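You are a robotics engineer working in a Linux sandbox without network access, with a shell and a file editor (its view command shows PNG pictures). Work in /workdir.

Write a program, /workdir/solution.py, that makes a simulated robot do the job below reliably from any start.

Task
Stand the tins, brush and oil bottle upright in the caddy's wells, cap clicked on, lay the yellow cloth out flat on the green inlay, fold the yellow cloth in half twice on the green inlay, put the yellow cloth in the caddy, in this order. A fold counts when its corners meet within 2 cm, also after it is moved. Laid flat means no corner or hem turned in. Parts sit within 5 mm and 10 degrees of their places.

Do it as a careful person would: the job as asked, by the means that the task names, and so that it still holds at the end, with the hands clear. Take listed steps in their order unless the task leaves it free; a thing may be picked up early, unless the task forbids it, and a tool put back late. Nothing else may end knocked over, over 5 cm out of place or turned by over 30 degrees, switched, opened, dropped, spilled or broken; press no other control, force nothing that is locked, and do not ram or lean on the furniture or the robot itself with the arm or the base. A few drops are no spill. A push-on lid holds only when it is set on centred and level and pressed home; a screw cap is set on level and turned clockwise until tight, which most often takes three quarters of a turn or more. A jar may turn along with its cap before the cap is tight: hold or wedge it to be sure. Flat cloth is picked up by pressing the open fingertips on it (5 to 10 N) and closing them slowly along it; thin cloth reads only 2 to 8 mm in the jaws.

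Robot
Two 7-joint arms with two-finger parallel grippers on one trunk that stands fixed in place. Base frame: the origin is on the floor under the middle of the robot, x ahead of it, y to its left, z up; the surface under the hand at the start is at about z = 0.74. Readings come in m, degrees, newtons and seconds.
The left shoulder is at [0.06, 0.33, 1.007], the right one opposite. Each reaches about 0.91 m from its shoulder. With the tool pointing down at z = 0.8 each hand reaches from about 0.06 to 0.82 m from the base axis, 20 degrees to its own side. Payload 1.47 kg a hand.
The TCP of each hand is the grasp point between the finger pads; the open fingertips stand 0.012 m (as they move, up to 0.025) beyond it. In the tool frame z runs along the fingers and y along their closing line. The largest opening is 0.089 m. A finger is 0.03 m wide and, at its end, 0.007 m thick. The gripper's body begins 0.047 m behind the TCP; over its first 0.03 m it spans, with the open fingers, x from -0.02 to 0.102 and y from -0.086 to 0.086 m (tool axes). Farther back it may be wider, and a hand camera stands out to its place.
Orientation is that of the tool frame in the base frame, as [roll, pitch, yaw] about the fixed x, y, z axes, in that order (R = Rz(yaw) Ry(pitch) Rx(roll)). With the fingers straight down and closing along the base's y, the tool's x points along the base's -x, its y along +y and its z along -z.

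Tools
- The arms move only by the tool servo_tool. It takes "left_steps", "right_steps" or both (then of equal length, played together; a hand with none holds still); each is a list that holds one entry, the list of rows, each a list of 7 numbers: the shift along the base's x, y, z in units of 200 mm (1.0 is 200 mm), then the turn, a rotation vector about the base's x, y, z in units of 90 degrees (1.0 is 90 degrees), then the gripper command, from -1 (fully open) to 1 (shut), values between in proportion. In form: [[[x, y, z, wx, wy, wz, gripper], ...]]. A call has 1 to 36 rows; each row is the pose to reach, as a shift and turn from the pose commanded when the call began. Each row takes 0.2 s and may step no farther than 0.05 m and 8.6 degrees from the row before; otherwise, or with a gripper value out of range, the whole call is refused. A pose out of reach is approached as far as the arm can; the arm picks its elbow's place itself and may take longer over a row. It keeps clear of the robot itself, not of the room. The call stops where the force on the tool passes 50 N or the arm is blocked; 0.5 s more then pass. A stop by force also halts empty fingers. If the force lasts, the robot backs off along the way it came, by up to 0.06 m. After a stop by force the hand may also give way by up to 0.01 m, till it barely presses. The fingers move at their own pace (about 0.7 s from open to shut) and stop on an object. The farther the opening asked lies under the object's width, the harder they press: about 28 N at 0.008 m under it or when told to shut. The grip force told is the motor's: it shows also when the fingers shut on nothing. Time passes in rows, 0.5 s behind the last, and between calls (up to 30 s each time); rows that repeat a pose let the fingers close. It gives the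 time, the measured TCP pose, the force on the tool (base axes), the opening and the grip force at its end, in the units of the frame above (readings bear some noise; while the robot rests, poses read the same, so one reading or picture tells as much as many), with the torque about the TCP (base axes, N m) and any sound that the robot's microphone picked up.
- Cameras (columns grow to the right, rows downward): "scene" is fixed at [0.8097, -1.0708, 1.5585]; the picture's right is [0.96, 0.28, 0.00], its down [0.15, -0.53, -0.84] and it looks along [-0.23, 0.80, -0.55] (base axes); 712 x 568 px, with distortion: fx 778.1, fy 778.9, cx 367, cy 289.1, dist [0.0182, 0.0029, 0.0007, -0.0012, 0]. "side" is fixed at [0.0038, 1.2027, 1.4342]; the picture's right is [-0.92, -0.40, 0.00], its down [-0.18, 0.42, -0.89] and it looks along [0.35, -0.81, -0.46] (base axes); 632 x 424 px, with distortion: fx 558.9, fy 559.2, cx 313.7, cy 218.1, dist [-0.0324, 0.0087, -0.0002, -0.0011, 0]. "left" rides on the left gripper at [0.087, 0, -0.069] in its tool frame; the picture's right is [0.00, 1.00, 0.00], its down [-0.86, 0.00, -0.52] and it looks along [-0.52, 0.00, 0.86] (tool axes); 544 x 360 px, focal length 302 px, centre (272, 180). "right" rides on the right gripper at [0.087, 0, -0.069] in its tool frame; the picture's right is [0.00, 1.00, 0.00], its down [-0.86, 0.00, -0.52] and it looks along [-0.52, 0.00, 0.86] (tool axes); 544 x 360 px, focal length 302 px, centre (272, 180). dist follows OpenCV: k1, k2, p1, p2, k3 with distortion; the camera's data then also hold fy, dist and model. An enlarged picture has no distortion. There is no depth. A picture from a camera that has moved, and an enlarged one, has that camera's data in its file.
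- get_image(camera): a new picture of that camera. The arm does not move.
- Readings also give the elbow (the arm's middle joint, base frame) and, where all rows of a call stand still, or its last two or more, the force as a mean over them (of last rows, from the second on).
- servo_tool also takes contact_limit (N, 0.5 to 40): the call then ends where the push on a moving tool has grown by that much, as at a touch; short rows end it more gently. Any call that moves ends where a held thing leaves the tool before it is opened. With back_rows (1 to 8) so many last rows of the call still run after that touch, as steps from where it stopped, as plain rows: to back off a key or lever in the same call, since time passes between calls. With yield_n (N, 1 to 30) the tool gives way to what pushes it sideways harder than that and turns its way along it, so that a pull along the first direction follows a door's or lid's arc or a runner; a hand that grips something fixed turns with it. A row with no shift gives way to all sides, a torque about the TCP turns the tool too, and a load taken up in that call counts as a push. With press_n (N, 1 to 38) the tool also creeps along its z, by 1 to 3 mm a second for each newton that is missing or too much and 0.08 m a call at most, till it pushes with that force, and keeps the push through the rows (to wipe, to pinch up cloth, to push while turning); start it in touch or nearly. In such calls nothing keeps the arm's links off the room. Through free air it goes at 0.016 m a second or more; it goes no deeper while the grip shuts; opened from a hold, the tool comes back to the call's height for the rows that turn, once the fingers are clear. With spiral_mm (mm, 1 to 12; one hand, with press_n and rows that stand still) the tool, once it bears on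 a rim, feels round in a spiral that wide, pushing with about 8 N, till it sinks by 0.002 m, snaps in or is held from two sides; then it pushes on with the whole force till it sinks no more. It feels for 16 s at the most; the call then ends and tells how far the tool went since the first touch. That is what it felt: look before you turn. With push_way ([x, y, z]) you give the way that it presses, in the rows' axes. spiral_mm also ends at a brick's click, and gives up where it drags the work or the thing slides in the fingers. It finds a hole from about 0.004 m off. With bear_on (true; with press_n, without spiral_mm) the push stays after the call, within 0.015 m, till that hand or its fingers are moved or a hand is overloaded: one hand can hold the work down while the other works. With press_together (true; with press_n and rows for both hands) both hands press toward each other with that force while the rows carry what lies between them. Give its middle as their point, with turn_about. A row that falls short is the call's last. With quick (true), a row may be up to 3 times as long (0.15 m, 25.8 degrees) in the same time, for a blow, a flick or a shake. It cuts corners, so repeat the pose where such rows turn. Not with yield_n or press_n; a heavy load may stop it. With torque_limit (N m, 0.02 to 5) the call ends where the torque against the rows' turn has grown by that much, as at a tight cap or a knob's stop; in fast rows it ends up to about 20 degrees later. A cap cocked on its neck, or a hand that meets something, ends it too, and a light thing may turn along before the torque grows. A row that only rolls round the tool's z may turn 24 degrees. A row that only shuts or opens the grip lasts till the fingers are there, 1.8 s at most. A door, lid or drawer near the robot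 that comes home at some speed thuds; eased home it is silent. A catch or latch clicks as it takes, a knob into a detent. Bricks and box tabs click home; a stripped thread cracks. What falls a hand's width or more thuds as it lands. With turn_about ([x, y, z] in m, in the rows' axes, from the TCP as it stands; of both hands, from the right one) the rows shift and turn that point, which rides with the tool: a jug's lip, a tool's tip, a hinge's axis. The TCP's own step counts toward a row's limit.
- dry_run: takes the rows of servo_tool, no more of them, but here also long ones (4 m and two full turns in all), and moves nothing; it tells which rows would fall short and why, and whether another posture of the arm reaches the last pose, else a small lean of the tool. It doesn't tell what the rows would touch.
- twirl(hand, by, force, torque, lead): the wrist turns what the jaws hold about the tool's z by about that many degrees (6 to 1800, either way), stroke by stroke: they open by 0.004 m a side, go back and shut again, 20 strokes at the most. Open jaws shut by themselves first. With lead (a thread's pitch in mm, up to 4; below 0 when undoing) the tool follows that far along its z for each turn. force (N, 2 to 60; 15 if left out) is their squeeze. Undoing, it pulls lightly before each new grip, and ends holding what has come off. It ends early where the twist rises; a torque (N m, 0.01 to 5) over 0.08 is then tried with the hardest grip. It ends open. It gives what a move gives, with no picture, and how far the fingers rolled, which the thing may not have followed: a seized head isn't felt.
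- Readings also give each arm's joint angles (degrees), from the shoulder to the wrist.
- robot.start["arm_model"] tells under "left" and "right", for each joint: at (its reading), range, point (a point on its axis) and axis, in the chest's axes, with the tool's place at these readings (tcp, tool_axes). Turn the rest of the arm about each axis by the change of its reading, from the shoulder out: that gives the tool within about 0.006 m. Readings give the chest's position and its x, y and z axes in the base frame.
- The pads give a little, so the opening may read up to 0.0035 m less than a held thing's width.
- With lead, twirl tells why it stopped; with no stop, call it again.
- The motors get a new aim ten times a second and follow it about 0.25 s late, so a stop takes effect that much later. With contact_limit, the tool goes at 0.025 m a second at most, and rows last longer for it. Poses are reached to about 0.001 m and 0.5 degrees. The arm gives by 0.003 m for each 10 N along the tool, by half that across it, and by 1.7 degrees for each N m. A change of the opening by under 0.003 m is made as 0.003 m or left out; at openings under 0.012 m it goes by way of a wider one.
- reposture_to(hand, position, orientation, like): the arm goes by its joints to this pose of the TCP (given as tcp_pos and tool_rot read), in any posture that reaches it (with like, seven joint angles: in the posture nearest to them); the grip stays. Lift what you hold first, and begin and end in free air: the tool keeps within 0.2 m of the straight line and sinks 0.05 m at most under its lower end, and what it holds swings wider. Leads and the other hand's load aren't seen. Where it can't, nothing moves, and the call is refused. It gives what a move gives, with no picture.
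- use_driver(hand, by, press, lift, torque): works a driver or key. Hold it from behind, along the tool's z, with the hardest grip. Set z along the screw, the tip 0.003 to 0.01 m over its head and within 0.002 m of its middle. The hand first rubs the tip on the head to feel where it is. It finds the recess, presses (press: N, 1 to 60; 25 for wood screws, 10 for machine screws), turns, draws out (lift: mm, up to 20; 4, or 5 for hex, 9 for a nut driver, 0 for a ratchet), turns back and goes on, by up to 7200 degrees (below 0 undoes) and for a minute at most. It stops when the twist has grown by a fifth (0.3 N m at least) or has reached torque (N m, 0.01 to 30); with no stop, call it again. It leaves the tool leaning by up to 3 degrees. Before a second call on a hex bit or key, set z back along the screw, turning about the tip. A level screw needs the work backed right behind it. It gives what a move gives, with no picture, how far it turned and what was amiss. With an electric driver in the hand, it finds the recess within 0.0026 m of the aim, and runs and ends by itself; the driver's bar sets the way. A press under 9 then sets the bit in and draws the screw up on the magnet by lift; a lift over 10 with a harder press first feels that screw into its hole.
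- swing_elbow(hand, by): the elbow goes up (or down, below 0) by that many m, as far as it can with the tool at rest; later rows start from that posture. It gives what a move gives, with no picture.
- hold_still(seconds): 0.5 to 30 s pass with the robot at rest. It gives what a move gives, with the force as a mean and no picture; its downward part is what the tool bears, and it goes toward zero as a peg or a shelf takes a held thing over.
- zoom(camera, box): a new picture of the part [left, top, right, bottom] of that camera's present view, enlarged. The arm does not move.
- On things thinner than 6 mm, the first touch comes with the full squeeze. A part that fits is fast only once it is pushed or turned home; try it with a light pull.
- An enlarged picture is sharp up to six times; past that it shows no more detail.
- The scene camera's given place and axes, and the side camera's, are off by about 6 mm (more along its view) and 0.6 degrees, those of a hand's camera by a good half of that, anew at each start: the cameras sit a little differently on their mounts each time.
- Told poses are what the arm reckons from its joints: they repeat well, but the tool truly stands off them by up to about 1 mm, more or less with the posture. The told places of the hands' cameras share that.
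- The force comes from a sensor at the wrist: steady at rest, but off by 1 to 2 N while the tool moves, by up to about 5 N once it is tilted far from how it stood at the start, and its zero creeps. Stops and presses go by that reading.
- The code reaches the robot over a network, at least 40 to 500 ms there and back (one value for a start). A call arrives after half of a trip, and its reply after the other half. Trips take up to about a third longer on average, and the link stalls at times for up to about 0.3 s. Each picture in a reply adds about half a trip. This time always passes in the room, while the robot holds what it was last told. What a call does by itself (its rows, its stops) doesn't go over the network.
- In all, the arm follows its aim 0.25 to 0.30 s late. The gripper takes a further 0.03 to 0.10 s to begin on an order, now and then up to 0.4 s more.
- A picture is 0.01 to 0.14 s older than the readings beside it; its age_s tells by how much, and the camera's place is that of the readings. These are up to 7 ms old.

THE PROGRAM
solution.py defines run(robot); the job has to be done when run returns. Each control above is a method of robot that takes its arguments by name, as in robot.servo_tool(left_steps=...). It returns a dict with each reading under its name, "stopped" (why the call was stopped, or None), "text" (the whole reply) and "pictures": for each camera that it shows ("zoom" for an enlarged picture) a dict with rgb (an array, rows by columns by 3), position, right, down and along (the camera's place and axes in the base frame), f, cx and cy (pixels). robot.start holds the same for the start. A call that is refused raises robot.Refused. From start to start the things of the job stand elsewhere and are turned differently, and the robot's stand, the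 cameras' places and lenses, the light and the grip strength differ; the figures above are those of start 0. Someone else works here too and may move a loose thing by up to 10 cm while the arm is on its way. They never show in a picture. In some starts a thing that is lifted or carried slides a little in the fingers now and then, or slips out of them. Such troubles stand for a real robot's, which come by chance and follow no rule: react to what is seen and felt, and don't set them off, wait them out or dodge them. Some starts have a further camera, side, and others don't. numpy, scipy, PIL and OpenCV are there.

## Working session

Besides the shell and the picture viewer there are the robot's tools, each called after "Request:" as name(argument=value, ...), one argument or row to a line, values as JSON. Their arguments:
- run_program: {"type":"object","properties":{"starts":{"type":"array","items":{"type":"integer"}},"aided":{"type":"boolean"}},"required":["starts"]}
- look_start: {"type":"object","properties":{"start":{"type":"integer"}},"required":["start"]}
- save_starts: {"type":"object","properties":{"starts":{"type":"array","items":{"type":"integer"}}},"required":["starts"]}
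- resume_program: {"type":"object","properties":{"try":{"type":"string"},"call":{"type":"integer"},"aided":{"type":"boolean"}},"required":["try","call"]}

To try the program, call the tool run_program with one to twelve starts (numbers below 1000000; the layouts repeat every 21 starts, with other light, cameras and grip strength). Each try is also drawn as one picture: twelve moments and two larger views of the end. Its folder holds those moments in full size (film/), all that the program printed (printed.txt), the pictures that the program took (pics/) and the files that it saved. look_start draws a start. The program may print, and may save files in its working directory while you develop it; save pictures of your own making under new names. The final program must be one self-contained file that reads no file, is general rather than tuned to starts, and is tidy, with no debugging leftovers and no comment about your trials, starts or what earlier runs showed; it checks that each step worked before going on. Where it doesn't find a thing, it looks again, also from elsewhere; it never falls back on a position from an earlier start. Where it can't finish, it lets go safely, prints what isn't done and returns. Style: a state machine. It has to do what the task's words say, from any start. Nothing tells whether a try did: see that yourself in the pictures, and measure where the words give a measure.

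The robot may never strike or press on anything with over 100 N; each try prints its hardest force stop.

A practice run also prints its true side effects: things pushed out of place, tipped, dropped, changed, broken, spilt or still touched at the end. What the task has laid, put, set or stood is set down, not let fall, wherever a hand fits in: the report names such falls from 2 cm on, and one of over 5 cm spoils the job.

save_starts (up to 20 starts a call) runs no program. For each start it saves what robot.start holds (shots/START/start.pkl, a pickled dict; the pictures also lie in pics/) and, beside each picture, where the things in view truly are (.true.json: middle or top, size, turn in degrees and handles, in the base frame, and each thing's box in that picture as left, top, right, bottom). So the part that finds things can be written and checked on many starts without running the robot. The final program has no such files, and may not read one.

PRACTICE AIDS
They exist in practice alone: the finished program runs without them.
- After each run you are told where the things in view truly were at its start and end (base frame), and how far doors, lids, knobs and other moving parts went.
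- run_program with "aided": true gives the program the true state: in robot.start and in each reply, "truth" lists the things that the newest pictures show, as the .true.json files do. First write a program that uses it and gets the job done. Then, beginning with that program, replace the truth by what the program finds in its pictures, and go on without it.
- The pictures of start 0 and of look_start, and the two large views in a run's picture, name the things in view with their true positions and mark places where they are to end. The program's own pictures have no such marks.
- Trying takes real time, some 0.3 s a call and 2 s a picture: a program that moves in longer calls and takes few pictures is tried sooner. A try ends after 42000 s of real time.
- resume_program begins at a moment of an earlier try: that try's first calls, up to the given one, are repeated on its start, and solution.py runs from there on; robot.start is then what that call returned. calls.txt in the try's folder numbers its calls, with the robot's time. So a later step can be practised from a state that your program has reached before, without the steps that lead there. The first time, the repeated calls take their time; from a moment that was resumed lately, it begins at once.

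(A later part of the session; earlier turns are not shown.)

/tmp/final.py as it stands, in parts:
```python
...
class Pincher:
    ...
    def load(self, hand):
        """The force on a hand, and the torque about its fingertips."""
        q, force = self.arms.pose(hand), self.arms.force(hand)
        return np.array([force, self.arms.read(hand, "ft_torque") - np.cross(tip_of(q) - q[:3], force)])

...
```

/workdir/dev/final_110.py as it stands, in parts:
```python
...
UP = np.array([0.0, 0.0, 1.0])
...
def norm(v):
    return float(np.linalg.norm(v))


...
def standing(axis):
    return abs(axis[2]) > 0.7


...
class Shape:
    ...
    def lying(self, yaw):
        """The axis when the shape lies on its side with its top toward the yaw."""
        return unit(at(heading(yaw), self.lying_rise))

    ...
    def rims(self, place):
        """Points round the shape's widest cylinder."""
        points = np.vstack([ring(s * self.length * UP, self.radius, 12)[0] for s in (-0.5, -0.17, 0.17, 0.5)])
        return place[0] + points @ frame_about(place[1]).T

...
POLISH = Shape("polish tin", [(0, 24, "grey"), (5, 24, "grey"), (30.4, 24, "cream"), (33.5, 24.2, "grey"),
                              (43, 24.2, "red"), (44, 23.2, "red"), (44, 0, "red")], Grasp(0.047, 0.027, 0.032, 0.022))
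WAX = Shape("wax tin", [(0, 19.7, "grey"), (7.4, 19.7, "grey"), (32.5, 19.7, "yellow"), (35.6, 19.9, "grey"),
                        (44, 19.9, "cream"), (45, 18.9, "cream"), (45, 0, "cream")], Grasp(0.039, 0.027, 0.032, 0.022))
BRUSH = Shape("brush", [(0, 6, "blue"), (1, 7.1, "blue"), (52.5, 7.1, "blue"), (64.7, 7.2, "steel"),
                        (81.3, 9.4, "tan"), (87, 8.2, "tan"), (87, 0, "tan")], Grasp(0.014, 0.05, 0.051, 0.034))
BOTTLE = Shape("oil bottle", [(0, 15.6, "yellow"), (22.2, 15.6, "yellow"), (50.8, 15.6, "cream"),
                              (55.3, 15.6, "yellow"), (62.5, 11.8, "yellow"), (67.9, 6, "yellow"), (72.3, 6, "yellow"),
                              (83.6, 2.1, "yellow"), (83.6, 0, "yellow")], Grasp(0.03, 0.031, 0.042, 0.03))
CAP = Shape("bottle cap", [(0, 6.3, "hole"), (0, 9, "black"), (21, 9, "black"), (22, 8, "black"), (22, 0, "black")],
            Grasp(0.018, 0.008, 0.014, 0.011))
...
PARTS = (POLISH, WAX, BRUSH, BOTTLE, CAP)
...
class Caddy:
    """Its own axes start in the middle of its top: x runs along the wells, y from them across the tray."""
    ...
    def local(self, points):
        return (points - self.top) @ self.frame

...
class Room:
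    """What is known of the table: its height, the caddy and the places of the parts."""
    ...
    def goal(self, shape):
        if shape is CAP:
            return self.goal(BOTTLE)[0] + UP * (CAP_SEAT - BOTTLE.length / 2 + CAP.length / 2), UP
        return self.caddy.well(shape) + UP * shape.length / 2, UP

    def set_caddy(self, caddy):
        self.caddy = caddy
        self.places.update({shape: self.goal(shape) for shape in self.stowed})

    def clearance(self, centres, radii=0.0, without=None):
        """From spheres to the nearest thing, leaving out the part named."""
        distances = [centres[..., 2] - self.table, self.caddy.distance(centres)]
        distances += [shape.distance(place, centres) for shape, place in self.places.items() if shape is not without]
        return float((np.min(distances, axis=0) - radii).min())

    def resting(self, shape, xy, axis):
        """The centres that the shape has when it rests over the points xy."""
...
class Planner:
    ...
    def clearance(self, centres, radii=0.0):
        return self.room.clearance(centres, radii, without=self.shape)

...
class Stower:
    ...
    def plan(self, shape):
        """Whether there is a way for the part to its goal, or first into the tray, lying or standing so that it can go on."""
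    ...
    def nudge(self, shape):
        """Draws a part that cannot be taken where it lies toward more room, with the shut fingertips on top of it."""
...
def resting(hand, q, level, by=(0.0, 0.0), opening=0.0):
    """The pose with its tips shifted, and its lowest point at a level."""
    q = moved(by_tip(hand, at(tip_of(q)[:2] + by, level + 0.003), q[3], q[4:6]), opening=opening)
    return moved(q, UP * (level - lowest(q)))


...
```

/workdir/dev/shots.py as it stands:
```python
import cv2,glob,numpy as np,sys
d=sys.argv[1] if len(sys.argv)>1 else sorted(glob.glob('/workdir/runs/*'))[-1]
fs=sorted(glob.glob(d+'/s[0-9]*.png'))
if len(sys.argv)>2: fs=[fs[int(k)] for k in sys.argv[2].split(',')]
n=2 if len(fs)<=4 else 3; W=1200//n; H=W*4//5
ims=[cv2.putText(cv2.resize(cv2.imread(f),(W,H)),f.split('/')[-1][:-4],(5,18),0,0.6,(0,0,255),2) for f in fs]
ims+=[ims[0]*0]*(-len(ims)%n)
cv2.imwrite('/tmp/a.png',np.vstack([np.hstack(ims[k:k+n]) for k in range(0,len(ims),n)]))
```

```bash
cd /workdir; ls -t dev/*.py | head -20 | tr '\n' ' '; echo; cat dev/rigid.py | head -30; for f in $(grep -l "stow\|towing" dev/*.py); do echo "$f $(date -r $f +%H:%M) $(wc -l < $f)"; done; python3 - <<'E'
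import json,glob
f=sorted(glob.glob('/workdir/runs/108_start64/pics/*true.json'))
print(len(f))
f=glob.glob('/workdir/shots/*/*.true.json')[0]; t=json.load(open(f)); print(json.dumps(t)[:1500])
E
du -sh runs; df -h /workdir | tail -1
```

```text
dev/final_110.py dev/final_38000.py dev/lab18.py dev/full.py dev/rigid.py dev/m32.py dev/m31.py dev/st.py dev/cz.py dev/f2.py dev/e10.py dev/flow.py dev/m30.py dev/m28.py dev/m29.py dev/mont.py dev/m27.py dev/m26.py dev/m25.py dev/m24.py 
class Lab(Job):
    def find_inlay(self): return self.finish
def run(robot):
    truth0(robot); J=Lab(robot); J.run(); print(int(_time.time()-_T0))
dev/e6.py 18:14 43
dev/e7.py 18:39 22
dev/e8.py 19:06 40
dev/final_110.py 05:32 2548
dev/final_38000.py 03:07 2538
dev/flow.py 06:20 24
dev/l6.py 21:09 8
dev/lab2.py 21:40 31
dev/lh.py 22:48 24
dev/ls.py 00:23 17
dev/m12.py 10:18 12
dev/m14.py 20:29 32
dev/m16.py 22:22 57
dev/m2.py 00:42 8
dev/m26.py 04:42 16
dev/m3.py 01:36 49
dev/m31.py 21:50 33
dev/m4.py 01:53 37
dev/m5.py 02:14 37
dev/m7.py 02:14 26
dev/m9.py 03:13 54
dev/old_folder.py 21:29 314
dev/old_folder2.py 03:34 227
dev/pl1.py 18:01 23
dev/st.py 21:49 18
dev/t9.py 18:28 8
0
8.2G	runs
/dev/vda        252G  9.9G   72G  13% /Traceback (most recent call last):
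  File "<stdin>", line 4, in <module>
IndexError: list index out of range
```

```bash
cd /workdir; for f in st.py m31.py m26.py m32.py res.sh; do echo "--- $f"; cat dev/$f | cut -c1-220; done; ls runs | sed 's/_start.*//' | sort -n | uniq -c | tail -32 | awk '{printf "%s:%s ",$2,$1}'; for r in 100 101 102 103 104 105 106; do for d in runs/${r}_*; do grep -h -E "RES" $d/log.txt 2>/dev/null | cut -c1-200 | head -3; done; done | head -40
```

```text
--- st.py
"stow: shift of the stack at the pinch"
import sys,re,glob,numpy as np
for pat in sys.argv[1:]:
  for d in sorted(glob.glob('/workdir/runs/'+pat),key=lambda d:int(d.split('start')[-1])):
    on=0
    for l in open(d+'/log.txt'):
        t=l.split()
        if not t: continue
        if t[0]=='=====' and t[1]=='stow_cloth': on=1; pre=c; w=[]; pr=''
        if on and t[0] in('NIP','PINCH','SLACK'): w.append(t[0][0]+'%.0f'%(1000*float(re.findall(r'0\.\d+',l.split('[')[1])[0])))
        if on and t[0]=='press': pr=' '.join(t[2:5])
        if on==1 and t[0]=='laid':
            P=np.array(eval(l.split('laid')[1].split('tips')[0]),float); tip=eval(l.split('tips')[1])[1]; on=2
        if t[0]=='SHEET' and ' c ' in l:
            c=np.array(eval(re.search(r' c (.*) pairs',l).group(1)),float)
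            if on==2:
                f=lambda c:round(np.linalg.norm(c[:,None]-c[None],axis=2).max())
                print(d.split('/')[-1],'shift',(P-pre).mean(0).round()[:2],'tip-corner',round(tip[0]-P[:,0].mean()),w,pr,'x',(pre[:,0]-pre[:,0].mean()).round(),'->',-(c[:,1]-c[:,1].mean()).round(),f(pre),'->',f(c)); on=0
--- m31.py
def rel(F,tag,way=None):
    c=np.array(TRUTH['yellow cloth']['own_corners'])*1000; d=np.linalg.norm(c[:,None]-c[None],axis=2); m=c[:,:2].mean(0); c[:,:2]-=m; c[:,2]-=c[:,2].min()
    log('RES',_N[0],tag,c.round().astype(int).tolist(),'max',round(d.max()),F.arms.width('right'),'mean',m.round(),'tip',(1000*tip_of(F.arms.pose('right'))[:2]-m).round())
def sh(F,tag,size=0.05,p=None):
    V=F.eyes.look('scene'); p=tip_of(F.arms.pose('right')) if p is None else p
    Z=F.eyes.zoom('scene',V,p+size*np.vstack([np.eye(3),-np.eye(3)])); cv2.imwrite(f's{_N[0]:03d}_{tag}.png',Z.rgb[...,::-1]); rel(F,tag)
def nip2(F,q,way,v):
    A=F.arms; h='right'; w=q[6]; reading=F.press({h:q},v.get('f',5)); p=A.pose(h); tip=tip_of(p); rows=[]
    inner=tip+at(way,0)*w/2; l0=p[4:6]@way; d=np.tan(np.radians(l0))*(w+0.007); log('RES lean',l0,d)
    if v.get('pics'): sh(F,'pressed')
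    for share in (*np.linspace(0,1,9),1,1):
        o=w*(1-share); l=l0
        if v.get('tilt'): l=np.clip(np.degrees(np.arctan(d/(max(o,0.004)+0.007))),-v['tilt'],v['tilt'])
        r=pose(p,p[3],p[4:6]+(l-l0)*way,o); r[:3]=tip+at(way,0)*w/2*share*v.get('drift',1)-tip_length(w)*axes(r)[:,2]; rows.append(r)
    A.move({h:rows},press_n=reading,push_way=DOWN); log('RES shut',A.width(h),A.read(h,'finger_force'))
    for _ in range(3):
        if A.read(h,'finger_force')<16: A.move({h:[moved(A.pose(h),opening=o) for o in (0.007,0,0)]})
    return reading
def stow2(F,sheet,v):
    A=F.arms; spine,way=sheet.spine; depth,out=v.get('depth',0.035),v.get('out',0.01)
    pinch=Pinch(spine+(depth-out)/2*way+v.get('along',0)*across(way),azimuth(way),depth+out)
    path=F.towing(spine+depth*way+v.get('along',0)*across(way),way)
    for _,q in F.stances('right',pinch,path[-1][1])[:6]:
        def stations(q): return [{'right':by_tip('right',tip,q[3]+turn,(1-k/len(path))*q[4:6])} for k,(tip,turn) in enumerate(path)]
        if F.approach({'right':q},stations(q)[2::3]+stations(q)[-1:]):
            rel(F,'before'); reading=nip2(F,q,way,v); F.eyes.look('scene'); rel(F,'nip'); F.lift(['right'],0.012); st=stations(q)
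            if v.get('pics'):
                F.carry(st[:8],step=0.02); sh(F,'tow',0.1); st=st[8:]
            F.carry(st,step=0.02); F.eyes.look('scene'); rel(F,'laid')
            return
def run(robot):
    v,J,A,F=lab2(robot); S=F.look(); rel(F,'start')
    if S.misfit(2)<0.05: F.scout.park('left'); stow2(F,S,v)
--- m26.py
def edge_on(F,tag,p,face=-90,dist=0.2,slant=58,size=0.075):
    F.scout.park('left'); F.scout.travel({'right':viewing(p,dist,face,slant)},0.04); v=F.eyes.look('right')
    z=F.eyes.zoom('right',v,np.array([p+(a,b,c) for a in (-size,size) for b in (-size,size) for c in (-0.005,0.025)]))
    im=np.ascontiguousarray(z.rgb[::-1,::-1,::-1]); cv2.imwrite(tag+'.png',cv2.resize(im,(900,int(900*im.shape[0]/im.shape[1]))))
class Lab3(Job):
    def get_ready(self): return self.look_at_cloth
    def press_cloth(self):
        shot(self.folder,'folded',at(self.sheet.middle,0.745),0.11); return Job.press_cloth(self)
    def stow_cloth(self):
        shot(self.folder,'pressed',at(self.sheet.middle,0.745),0.11); return Job.stow_cloth(self)
    def judge_cloth(self):
        shot(self.folder,'rejected',at(self.sheet.middle,0.745),0.11); return None
    def check_cloth(self):
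        Job.check_cloth(self); shot(self.folder,'tray',self.room.caddy.tray(),0.11); return None
def run(robot):
    v,J,A,F=lab2(robot); J.__class__=Lab3; J.folds=1; J.MISFIT={1:0.03,2:0.05}; J.run()
--- m32.py
def side(F,tag):
    if not SIDEVIEW: return F.eyes.look('scene'),rel(F,tag)
    V=F.eyes.look('left'); p=tip_of(F.arms.pose('right'))+0.012*UP
    Z=F.eyes.zoom('left',V,p+0.04*np.vstack([np.eye(3),-np.eye(3)])); cv2.imwrite(f's{_N[0]:03d}_{tag}.png',Z.rgb[...,::-1]); rel(F,tag)
def nip2(F,q,way,v):
    global SIDEVIEW; SIDEVIEW=v.get('side')
    A=F.arms; h='right'; w=q[6]; o1=v.get('o1',0.014)
    if SIDEVIEW: F.scout.travel({'left':viewing(tip_of(q)+0.01*UP,0.3,90,-35)},0.04)
    reading=F.press({h:q},v.get('f',5)); p=A.pose(h)
    for a,b in v.get('stages',[(w,o1)]):
        p=A.pose(h); a=p[6]
        A.move({h:[moved(p,at(way,0)*(a-o)/2,opening=o) for o in (*np.linspace(a,b,int((a-b)/0.005)+1),b,b)]},press_n=reading,push_way=DOWN); side(F,f'o{b*1000:.0f}')
    p=moved(A.pose(h),v.get('up',0.008)*UP); A.move({h:[p,moved(p,opening=0),moved(p,opening=0)]}); log('RES shut',A.width(h),A.read(h,'finger_force'))
    for _ in range(3):
        if A.read(h,'finger_force')<16: A.move({h:[moved(A.pose(h),opening=o) for o in (0.007,0,0)]})
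    side(F,'shut')
    if SIDEVIEW: F.scout.park('left')
    F.lift=lambda hands,height: None
--- res.sh
#!/bin/bash
cd /workdir; date; for d in $(ls -d runs/* | tail -${1:-1}); do echo $d; grep -E "JOB|TRY|RES|SHOT|PINCH|SHEET|SLACK|REFUSED|TROUBLE" $d/log.txt | sed -e 's/ short .*| open/ open/' | cut -c1-220; done; python3 dev/shots.
079:12 080:1 081:1 082:1 083:1 084:1 085:1 086:1 087:1 088:1 089:1 090:12 091:1 092:1 093:1 094:1 095:1 096:1 097:1 098:1 099:1 100:1 101:1 102:1 103:1 104:12 105:12 106:4 107:12 108:12 109:12 110:1 RES 5 start [[8, -1, 0], [0, 0, 5], [-5, 2, 2], [-2, -2, 2]] max 13 0.0888 mean [325. 194.] tip [  35. -575.]
RES 8 before [[8, -1, 0], [0, 0, 5], [-5, 2, 2], [-2, -2, 2]] max 13 0.0411 mean [325. 194.] tip [ 133. -103.]
RES 19 o14 [[8, -1, 0], [0, 0, 5], [-5, 2, 2], [-2, -2, 2]] max 13 0.0144 mean [323. 195.] tip [ 122. -103.]
RES 5 start [[8, -1, 0], [0, 0, 5], [-5, 2, 2], [-2, -2, 2]] max 13 0.0888 mean [325. 194.] tip [  35. -574.]
RES 8 before [[8, -1, 0], [0, 0, 5], [-5, 2, 2], [-2, -2, 2]] max 13 0.048 mean [325. 194.] tip [ 129. -103.]
RES 19 o14 [[8, -1, 0], [0, 1, 4], [-6, 2, 2], [-2, -2, 1]] max 13 0.0141 mean [324. 198.] tip [ 115. -107.]
```

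```bash
cd /workdir; for r in 094 095 096 097 098 099 100 101 102 103; do for d in runs/${r}_*; do echo "$d $(grep -h -E 'JOB' $d/log.txt | cut -c1-120)"; grep -h -E "RES" $d/log.txt | grep -v "start\|before\|lean" | sed -E 's/mean.*//; s/\[\[.*\]\]//' | tr '\n' ';' | cut -c1-300; echo; done; done; ls runs/10[0-3]_*/s*.png runs/09[6-9]_*/s*.png 2>/dev/null | tr '\n' ' '; cat dev/lab2.py | head -32
```

```text
runs/094_start9 JOB {'run': '089_start9', 'call': 222, 'pics': 1}
RES 17 pressed  max 13 0.0447;RES shut 0.0039 28.0;RES 20 nip  max 14 0.0039;RES 25 tow  max 14 0.0033;RES 28 laid  max 10 0.0033;RES 32 free  max 9 0.0204;

runs/095_start9 JOB {'run': '089_start9', 'call': 222, 'depth': 0.028}
RES shut 0.0072 11.1;RES 20 nip  max 14 0.0033 ;RES 25 laid  max 19 0.0033 ;

runs/096_start9 JOB {'run': '089_start9', 'call': 222, 'depth': 0.0315}
RES shut 0.0084 9.2;RES 19 nip  max 13 0.0051 ;RES 24 laid  max 16 0.0027 ;

runs/097_start9 JOB {'run': '089_start9', 'call': 222, 'depth': 0.0385}
RES shut 0.0063 3.0;RES 21 nip  max 14 0.0063 ;RES 26 laid  max 30 0.0033 ;

runs/098_start9 JOB {'run': '089_start9', 'call': 222, 'depth': 0.042}
RES shut 0.0057 3.2;RES 18 nip  max 13 0.0036 ;RES 23 laid  max 14 0.0036 ;

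runs/099_start9 JOB {'run': '089_start9', 'call': 222, 'depth': 0.0385, 'side': 1, 'stages': [(0, 0.034), (0, 0.023), (0, 0.014)]}

runs/100_start9 JOB {'run': '089_start9', 'call': 222, 'depth': 0.0315}
RES 19 o14  max 13 0.0144 ;RES shut 0.0033 27.7;RES 21 shut  max 13 0.0033 ;RES 22 nip  max 13 0.0033 ;RES 25 laid  max 11 0.0033 ;

runs/101_start9 JOB {'run': '089_start9', 'call': 222, 'depth': 0.0385}
RES 19 o14  max 13 0.0141 ;RES shut 0.0048 4.5;RES 22 shut  max 13 0.0036 ;RES 23 nip  max 13 0.0036 ;RES 26 laid  max 11 0.0033 ;

runs/102_start0 

runs/103_start23 

import re as _re
def job():
    import fcntl
    with open('/workdir/dev/variant.txt','r+') as f:
        fcntl.flock(f,fcntl.LOCK_EX); done=f.read().split()
        jobs=[eval(l) for l in open('/workdir/dev/jobs.txt').read().strip().split('\n')]
        for k,v in enumerate(jobs):
            if str(k) not in done: f.write(f' {k}'); return v
def nums(s): return [float(x) for x in _re.findall(r'-?\d+\.\d*(?:e[-+]?\d+)?',s)]
def setup(run):
    T=open(f'/workdir/runs/{run}/log.txt').read()
    v=nums(_re.search(r'   inlay (.*)',T).group(1))
    r=nums([l for l in _re.findall(r'   caddy \[[^]]*\][^[]*\[[^]]*\]',T) if not l.endswith('[]')][-1])
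    return v[:3],v[3:7],v[7:13],r[5:11]
def fits(v):
    C={int(l.split()[0][1:]):l for l in open(f"/workdir/runs/{v['run']}/log.txt") if l.startswith('#')}
    m=_re.search(r't=([\d.]+)',C[v['call']]); return abs(float(m.group(1))-_START['time_s'])<0.25
def lab2(robot):
    global _START; _START=robot.start
    v=job(); log('JOB',v); inlay,caddy,left,right=setup(v.get('base',v['run']))
    log('   inlay',*inlay,0,caddy[:3],caddy[3],left); log('   caddy',caddy[:3],caddy[3],1.0,right)
    truth0(robot); J=Job(robot); A=J.arms
    J.room.stowed=list(PARTS); J.room.set_caddy(Caddy(caddy[:3],caddy[3])); J.room.table=caddy[2]-0.026
    J.folder.inlay=Inlay(*inlay,np.zeros((0,3))); J.scout.eyes.correction.update(left=np.array(left),right=np.array(right))
    A.opening={h:0.0 if A.width(h)<0.013 and A.read(h,'finger_force')>3 else A.width(h) for h in HANDS}
    return v,J,A,J.folder
def shot(F,tag,p=None,size=0.17):
    V=F.eyes.look('scene'); p=np.mean([tip_of(F.arms.pose(h)) for h in HANDS],0)-0.04*UP if p is None else p
    Z=F.eyes.zoom('scene',V,p+size*np.vstack([np.eye(3),-np.eye(3)])); cv2.imwrite(f's{_N[0]:03d}_{tag}.png',Z.rgb[...,::-1])
    c=np.array(TRUTH['yellow cloth']['own_corners'])*1000; d=np.linalg.norm(c[:,None]-c[None],axis=2)
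    log('   SHOT',tag,(c-c.mean(0)).round().astype(int).tolist(),'max',round(d.max()),'w',[F.arms.width(h) for h in HANDS])grep: runs/102_start0/log.txt: No such file or directory
grep: runs/102_start0/log.txt: No such file or directory
grep: runs/103_start23/log.txt: No such file or directory
grep: runs/103_start23/log.txt: No such file or directory
```

```bash
cd /workdir; cat > dev/deadend.py <<'E'
"offline: can every rest pose of every part be brought home by the planner?"
import sys,time,json,glob; sys.path.insert(0,'/tmp')
import importlib.util
spec=importlib.util.spec_from_file_location('S',sys.argv[2] if len(sys.argv)>2 else '/workdir/dev/final_110.py'); S=importlib.util.module_from_spec(spec); spec.loader.exec_module(S)
globals().update(vars(S))
NM={POLISH:'polish tin',WAX:'wax tin',BOTTLE:'oil bottle',CAP:'black bottle cap',BRUSH:'dusting brush'}
lay=[]
for d in sorted(glob.glob('/workdir/shots/*')):
    T={}
    for f in glob.glob(d+'/**/*.true.json',recursive=True):
        t=json.load(open(f)); t=t if isinstance(t,list) else t.get('things',t)
        for x in t: T[x['name']+('T' if 'top' in x else '')]=x
    if all(n in T for n in NM.values()) and 'caddyT' in T: lay.append(T)
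class A:
    def can_follow(s,w): return True
    def move(s,*a,**k): s.last=a[0]['right'][-1]; s.moves.append(s.last)
    def shift(s,*a,**k): pass
    def pose(s,h): return s.last
class Sc:
    def travel(s,*a,**k): pass
for seed in range(int(sys.argv[1]),int(sys.argv[1])+100000):
    rng=np.random.default_rng(seed); T=lay[rng.integers(len(lay))]; k=rng.integers(5); shape=PARTS[k]
    room=Room(); room.stowed=list(PARTS[:k]); top=T['caddyT']['top']; room.set_caddy(Caddy((top[0],top[1]-0.0325,0.766),0))
    for o in PARTS[k+1:]:
        t=T[NM[o]]; room.places[o]=(np.array(t['centre']),UP if o not in (BRUSH,CAP) else o.lying(t['yaw']))
    a=np.array(T[NM[shape]]['centre'][:2]); b=room.goal(shape)[0][:2]
    while True:
        xy=a+rng.random()*(b-a)+rng.normal(0,0.04,2)
        r=rng.random(); ax=shape.lying(rng.uniform(0,360)) if r<0.75 or shape in (BRUSH,BOTTLE) else UP if r<0.9 else -UP
        c=room.resting(shape,xy[None],ax)[0]
        if room.clearance(shape.rims((c,ax))+0.004*UP,without=shape)>0.0005 and (c[2]<0.78 or standing(ax)) and xy[0]>top[0]-0.3: break
    sc=Sc(); sc.arms=A(); sc.eyes=None; sc.room=room; st=Stower(sc); room.places[shape]=(c,ax); hist=''; t0=time.time()
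    for n in range(9):
        if st.plan(shape):
            room.places[shape]=st.route.goal
            if norm(st.route.goal[0]-room.goal(shape)[0])<1e-6: hist+='H'; break
            hist+='u' if standing(st.route.goal[1]) else 'l'
        else:
            sc.arms.moves=[]
            try: st.nudge(shape)
            except Trouble: hist+='X'; break
            p=room.places[shape]; room.places[shape]=(p[0]+0.8*(sc.arms.moves[1][:3]-sc.arms.moves[0][:3]),p[1]); hist+='n'
    print(seed,'OK ' if hist[-1]=='H' else 'BAD',shape.name,'caddy',top[:2],'local',room.caddy.local(c).round(3).tolist(),ax.round(2).tolist(),hist,int(time.time()-t0),flush=True)
E
ls shots | tr '\n' ' '; ls shots/$(ls shots | head -1) shots/$(ls shots | head -1)/* | head -20; f=$(find shots -name '*.true.json' | head -1); head -c 700 $f; ls runs/09[1-5]_*/s*.png | tr '\n' ' '
```

```text
0 1 10 11 12 13 14 15 16 17 18 19 2 20 21 22 23 24 25 26 27 28 29 3 30 31 32 33 34 35 36 37 38 39 4 5 6 7 8 9 shots/0/start.pkl

shots/0:
pics
start.pkl

shots/0/pics:
000_left.json
000_left.png
000_left.true.json
000_right.json
000_right.png
000_right.true.json
000_scene.json
000_scene.png
000_scene.true.json
000_side.json
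000_side.png
000_side.true.json
{"time_s": 0.0, "things": [{"name": "polish tin", "centre": [0.477, -0.29, 0.762], "size": [0.047, 0.047, 0.044], "yaw": -89.0, "tilt": 0, "foot_top_z": [0.74, 0.784], "box": [288, 195, 308, 217]}, {"name": "wax tin", "centre": [0.443, -0.466, 0.762], "size": [0.039, 0.039, 0.045], "yaw": 124.0, "tilt": 0, "foot_top_z": [0.74, 0.785], "box": [290, 181, 300, 195]}, {"name": "oil bottle", "centre": [0.481, -0.375, 0.782], "size": [0.03, 0.03, 0.084], "yaw": -159.0, "tilt": 0, "foot_top_z": [0.74, 0.824], "box": [282, 175, 294, 208]}, {"name": "dusting brush", "centre": [0.534, -0.073, 0.748], "size": [0.018, 0.018, 0.088], "yaw": 31.0, "tilt": 88, "foot_top_z": [0.738, 0.759], "box": [294, 232runs/091_start5/s018_pressed.png runs/091_start5/s021_nip.png runs/091_start5/s026_tow.png runs/091_start5/s029_laid.png runs/091_start5/s033_free.png runs/092_start5/s019_pressed.png runs/092_start5/s022_nip.png runs/092_start5/s027_tow.png runs/092_start5/s030_laid.png runs/092_start5/s034_free.png runs/093_start5/s020_nip.png runs/093_start5/s026_laid.png runs/093_start5/s030_free.png runs/094_start9/s017_pressed.png runs/094_start9/s020_nip.png runs/094_start9/s025_tow.png runs/094_start9/s028_laid.png runs/094_start9/s032_free.png 
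```

```bash
cd /workdir; cp dev/final_110.py /tmp/S110.py; (OMP_NUM_THREADS=1 OPENBLAS_NUM_THREADS=1 nice -n 19 timeout 2400 python3 dev/deadend.py 0 /tmp/S110.py > /tmp/dead0.txt 2>&1 &) ; (OMP_NUM_THREADS=1 OPENBLAS_NUM_THREADS=1 nice -n 19 timeout 2400 python3 dev/deadend.py 5000 /tmp/S110.py > /tmp/dead1.txt 2>&1 &) ; python3 - <<'E'
from PIL import Image; import numpy as np,glob
rows=[np.hstack([np.array(Image.open(f).convert('RGB').resize((400,319))) for f in sorted(glob.glob(f'runs/{r}/s*.png'))]) for r in ('091_start5','094_start9')]
Image.fromarray(np.vstack(rows)).save('/tmp/m.png')
E
sleep 25; cat /tmp/dead0.txt /tmp/dead1.txt; for s in 48 56 67 68 46 60 62; do echo $s $(grep -m1 '===== stow_cloth' runs/108_start$s/log.txt) $(grep -A12 -m1 '===== stow_cloth' runs/108_start$s/log.txt | grep '^#' | cut -c1-32 | head -3| tr '\n' ' ') $(tail -1 runs/108_start$s/printed.txt); done
```

```text
0 OK  oil bottle caddy [0.648, -0.188] local [-0.268, -0.107, -0.01] [0.45, 0.89, 0.0] lH 1
1 OK  brush caddy [0.648, -0.188] local [0.098, -0.132, 0.008] [-0.89, 0.46, 0.03] lH 4
2 OK  wax tin caddy [0.648, -0.288] local [-0.152, -0.187, -0.006] [-0.13, -0.99, 0.01] luH 4
3 OK  polish tin caddy [0.548, -0.238] local [-0.183, 0.011, -0.002] [-0.91, 0.41, 0.01] luH 5
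4 OK  bottle cap caddy [0.598, -0.238] local [-0.035, 0.056, -0.012] [-0.71, 0.7, 0.0] H 0
5 BAD bottle cap caddy [0.698, -0.288] local [-0.103, -0.044, -0.01] [-0.0, -0.0, -1.0] nnnnnnnnn 6
5000 OK  polish tin caddy [0.648, -0.288] local [-0.17, -0.101, -0.002] [0.2, -0.98, 0.01] luH 5
5001 OK  wax tin caddy [0.598, -0.288] local [-0.075, -0.032, -0.001] [0.51, -0.86, 0.01] luH 5
5002 OK  brush caddy [0.648, -0.188] local [0.015, -0.083, 0.008] [0.73, -0.69, 0.03] nlH 4
5003 OK  wax tin caddy [0.648, -0.288] local [-0.161, -0.101, -0.006] [-0.63, -0.77, 0.01] luH 4
48 ===== stow_cloth None 564 #565 servo_tool t=1030.1 real2 #566 servo_tool t=1033.3 real2 #567 get_image t=None real0 {'ca rounds 9 2508
56 ===== stow_cloth None 451 #452 servo_tool t=758.5 real1 n #453 servo_tool t=760.3 real1 n #454 get_image t=None real1 {'ca rounds 5 1650
67 ===== stow_cloth None 446 #447 servo_tool t=886.6 real2 n #448 servo_tool t=889.4 real1 n #449 get_image t=None real1 {'ca rounds 5 2077
68 ===== stow_cloth None 540 #541 servo_tool t=964.9 real2 n #542 servo_tool t=968.1 real2 n #543 get_image t=None real1 {'ca rounds 8 2337
46 ===== stow_cloth None 498 #499 servo_tool t=1056.2 real2 #500 servo_tool t=1059.8 real2 #501 get_image t=None real1 {'ca rounds 7 2292
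60 ===== stow_cloth None 473 #474 servo_tool t=858.3 real2 n #475 servo_tool t=861.5 real2 n #476 get_image t=None real0 {'ca rounds 6 1984
62 ===== stow_cloth None 439 #440 servo_tool t=887.2 real2 n #441 servo_tool t=890.5 real2 n #442 get_image t=None real1 {'ca rounds 6 2092
```

View /tmp/m.png

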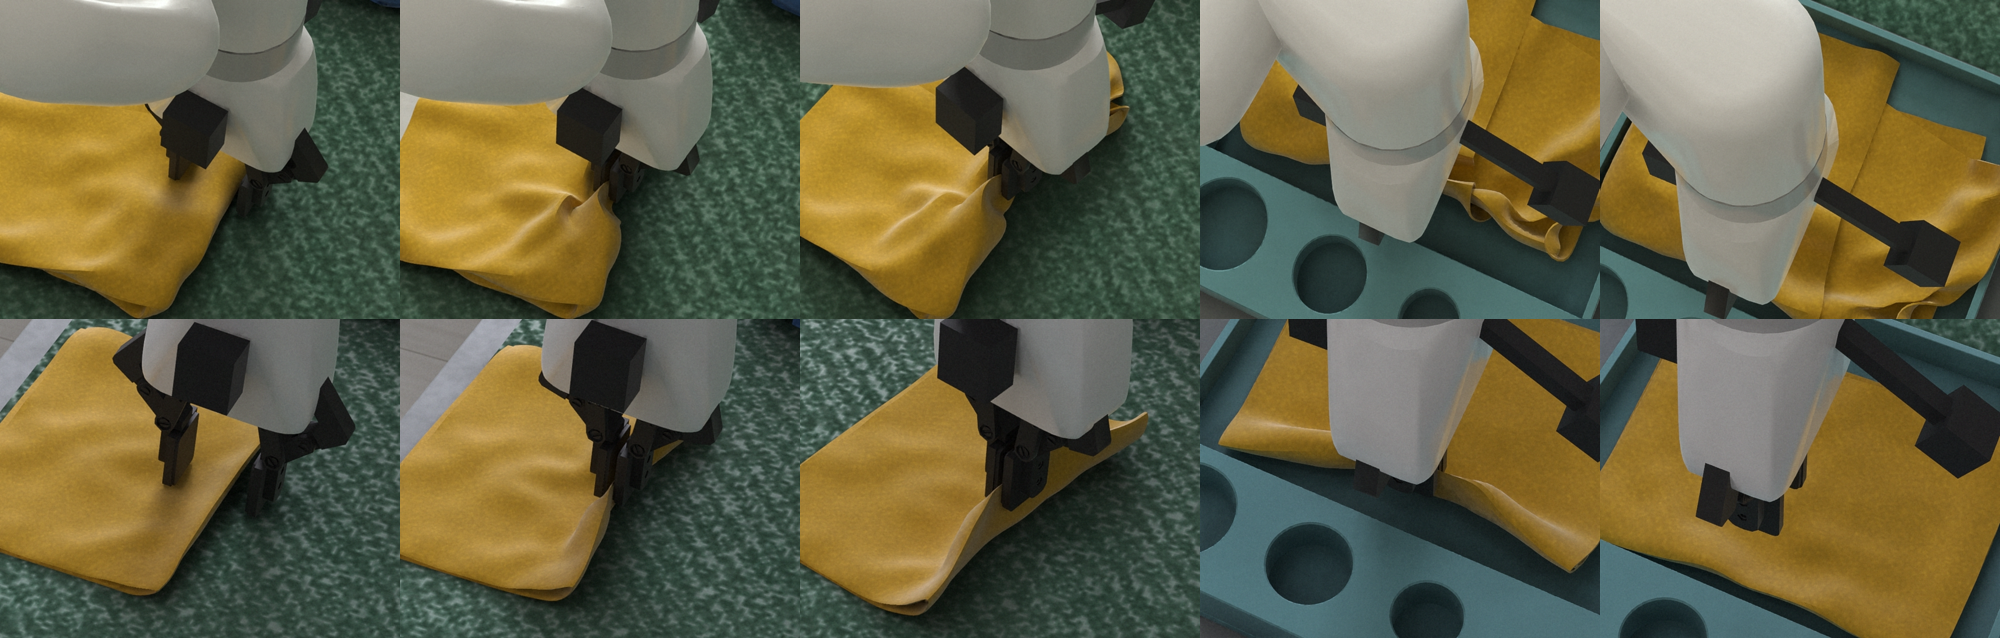

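```bash
cd /workdir; for s in 56 67 68 60; do echo "-- $s"; grep -A26 -m1 '===== stow_cloth' runs/108_start$s/log.txt | grep -v posture | sed -n '5,22p' | cut -c1-190 | grep -E "dry_run|servo|press|PINCH" | head -11; grep -B6 -m1 '===== stow_cloth' runs/108_start$s/log.txt | grep SHEET | cut -c1-260; done; cat dev/variant.txt; grep -c . /tmp/dead0.txt /tmp/dead1.txt
```

```text
-- 56
#455 dry_run t=None real0 every row is in reach
#456 servo_tool t=765.2 real3  n21 R[0.5064, 0.089, 0.7942][91, 0, 0] F[-0.2, 0.3, 0.2] w0.0441 g0.0
#457 servo_tool t=766.2 real1  n2 R[0.5058, 0.0886, 0.7767][91, 0, 0] F[0.2, -0.4, 0.3] w0.0441 g0.0
#458 servo_tool t=767.0 real1  n1 R[0.5057, 0.089, 0.7686][91, 0, 0] F[0.1, -0.3, 0.0] w0.0441 g0.1
#459 servo_tool t=768.5 real6 {'press_n': 5.3, 'push_way': [0, 0, -1]} n4 R[0.5064, 0.0897, 0.7662][91, 0, 0] F[-0.9, -1.6, 5.5] w0.0445 g1.0
   press right 5.2 -0.72 [-0.4  -0.01]
#460 servo_tool t=769.9 real7 {'press_n': 5.3, 'push_way': [0, 0, -1]} n4 R[0.5065, 0.0898, 0.766][91, -1, 0] F[-0.8, -0.9, 5.4] w0.0445 g1.3
   press right 5.1 -0.89 [-0.7  -0.21]
#461 servo_tool t=771.3 real7 {'press_n': 5.3, 'push_way': [0, 0, -1]} n4 R[0.5068, 0.0896, 0.7659][91, -2, 0] F[-1.1, -1.1, 5.7] w0.0445 g1.7
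   press right 5.4 -0.59 [-1.6  -0.03]
#462 servo_tool t=772.8 real8 {'press_n': 5.3, 'push_way': [0, 0, -1]} n4 R[0.5066, 0.0896, 0.7657][91, -2, 0] F[0.0, -1.3, 5.5] w0.0445 g0.5
   SHEET k12 area 0.259 L [149, 149] W [211, 209] short  over [-10, -113, -98] | open 0.25 c [[16, 319, 2], [16, 313, 3], [18, 323, 8], [26, 322, 2]] pairs [10, 11, 6, 10, 7, 13]
-- 67
#450 dry_run t=None real0 every row is in reach
#451 servo_tool t=895.5 real3  n21 R[0.5546, 0.1374, 0.7937][90, 0, 0] F[0.2, 0.2, -0.7] w0.0439 g0.0
#452 servo_tool t=896.7 real1  n2 R[0.5537, 0.1394, 0.7766][90, 0, 0] F[0.3, 0.4, -0.2] w0.0439 g0.0
#453 servo_tool t=897.9 real2  n1 R[0.5541, 0.1388, 0.7684][90, 0, 0] F[0.3, 0.4, -0.4] w0.0439 g0.0
#454 servo_tool t=899.5 real6 {'press_n': 4.8, 'push_way': [0, 0, -1]} n4 R[0.5549, 0.1391, 0.7667][90, 0, 0] F[-0.8, -0.4, 5.5] w0.0445 g1.5
   press right 5.7 -1.27 [-0.1 -0.2]
#455 servo_tool t=901.2 real7 {'press_n': 4.8, 'push_way': [0, 0, -1]} n4 R[0.5549, 0.1389, 0.7665][90, -1, 0] F[-0.1, 0.6, 4.7] w0.0439 g0.6
   press right 4.9 -0.69 [-0.7 -0.1]
#456 servo_tool t=902.8 real8 {'press_n': 4.8, 'push_way': [0, 0, -1]} n4 R[0.5548, 0.1391, 0.7662][90, -1, 0] F[0.2, -0.5, 4.9] w0.0445 g0.8
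   press right 5.1 -1.12 [-1.2  0. ]
#457 servo_tool t=904.5 real8 {'press_n': 4.8, 'push_way': [0, 0, -1]} n4 R[0.5545, 0.139, 0.7657][90, -2, 0] F[0.7, 0.0, 4.4] w0.0445 g0.7
   SHEET k11 area 0.260 L [150, 149] W [211, 209] short  over [-11, -113, -99] | open 0.25 c [[21, 323, 0], [18, 324, 3], [14, 320, 2], [17, 319, 1]] pairs [6, 6, 4, 3, 8, 5]
-- 68
#544 dry_run t=None real0 every row is in reach
#545 servo_tool t=973.4 real3  n21 R[0.609, 0.0462, 0.7925][91, 0, 0] F[-0.2, 1.3, -1.1] w0.0449 g0.1
#546 servo_tool t=975.2 real1  n2 R[0.6104, 0.0463, 0.7749][91, 0, 0] F[-0.1, 1.1, -0.3] w0.0449 g0.0
#547 servo_tool t=976.1 real2  n1 R[0.6094, 0.0455, 0.7685][90, 0, 0] F[0.2, 1.5, -0.3] w0.0449 g0.0
#548 servo_tool t=977.5 real4 {'press_n': 4.7, 'push_way': [0, 0, -1]} n4 R[0.61, 0.0458, 0.7667][90, 0, 0] F[-0.2, 0.7, 4.5] w0.0449 g0.4
   press right 4.8 -1.22 [-0.   0.2]
#549 servo_tool t=978.9 real4 {'press_n': 4.7, 'push_way': [0, 0, -1]} n4 R[0.6104, 0.0458, 0.7663][90, -1, 0] F[0.0, 0.6, 5.1] w0.0449 g0.4
   press right 5.4 -1.31 [-0.9  -0.01]
#550 servo_tool t=980.4 real5 {'press_n': 4.7, 'push_way': [0, 0, -1]} n4 R[0.6107, 0.0459, 0.7659][90, -1, 0] F[-0.2, 0.9, 4.8] w0.0449 g0.8
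   press right 5.1 -1.43 [-1.5  -0.21]
#551 servo_tool t=981.8 real6 {'press_n': 4.7, 'push_way': [0, 0, -1]} n4 R[0.6105, 0.0454, 0.7654][90, -3, 0] F[0.2, 1.4, 4.2] w0.0449 g0.9
   SHEET k14 area 0.261 L [151, 152] W [209, 209] short  over [-11, -116, -94] | open 0.26 c [[15, 320, 2], [14, 322, 0], [21, 324, 0], [16, 323, 5]] pairs [4, 7, 3, 7, 7, 5]
-- 60
#477 dry_run t=None real0 every row is in reach
#478 servo_tool t=866.7 real3  n21 R[0.5589, 0.0386, 0.7919][91, 0, 0] F[0.0, -0.4, 0.4] w0.0444 g0.1
#479 servo_tool t=867.8 real1  n2 R[0.5595, 0.0385, 0.7754][91, 0, 0] F[0.2, -0.4, 0.7] w0.0448 g0.0
#480 servo_tool t=869.4 real4  n1 R[0.5597, 0.0394, 0.7671][91, 0, 0] F[-0.3, -0.6, 1.8] w0.0448 g0.3
#481 servo_tool t=870.8 real5 {'press_n': 5.7, 'push_way': [0, 0, -1]} n4 R[0.56, 0.0399, 0.7664][91, 0, 0] F[-0.8, -1.3, 5.4] w0.0448 g0.8
   press right 4.7 -0.9 [-0.2  0.3]
#482 servo_tool t=872.2 real6 {'press_n': 5.7, 'push_way': [0, 0, -1]} n4 R[0.5599, 0.0398, 0.7661][91, -1, 0] F[-0.3, -1.0, 6.3] w0.0448 g1.2
   press right 5.6 -0.98 [-0.8   0.39]
#483 servo_tool t=873.6 real6 {'press_n': 5.7, 'push_way': [0, 0, -1]} n4 R[0.5604, 0.0395, 0.7657][90, -2, 0] F[0.0, -1.3, 6.0] w0.0448 g1.4
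   press right 5.3 -1.24 [-1.8   0.39]
#484 servo_tool t=875.0 real7 {'press_n': 5.7, 'push_way': [0, 0, -1]} n4 R[0.5604, 0.0395, 0.7652][90, -3, 0] F[0.2, -0.8, 5.3] w0.0448 g0.8
   SHEET k12 area 0.257 L [148, 153] W [211, 207] short  over [-14, -111, -100] | open 0.26 c [[23, 318, 0], [33, 317, 10], [18, 316, 2], [19, 315, 1]] pairs [5, 17, 14, 2, 6, 17]
 0/tmp/dead0.txt:24
/tmp/dead1.txt:21
```

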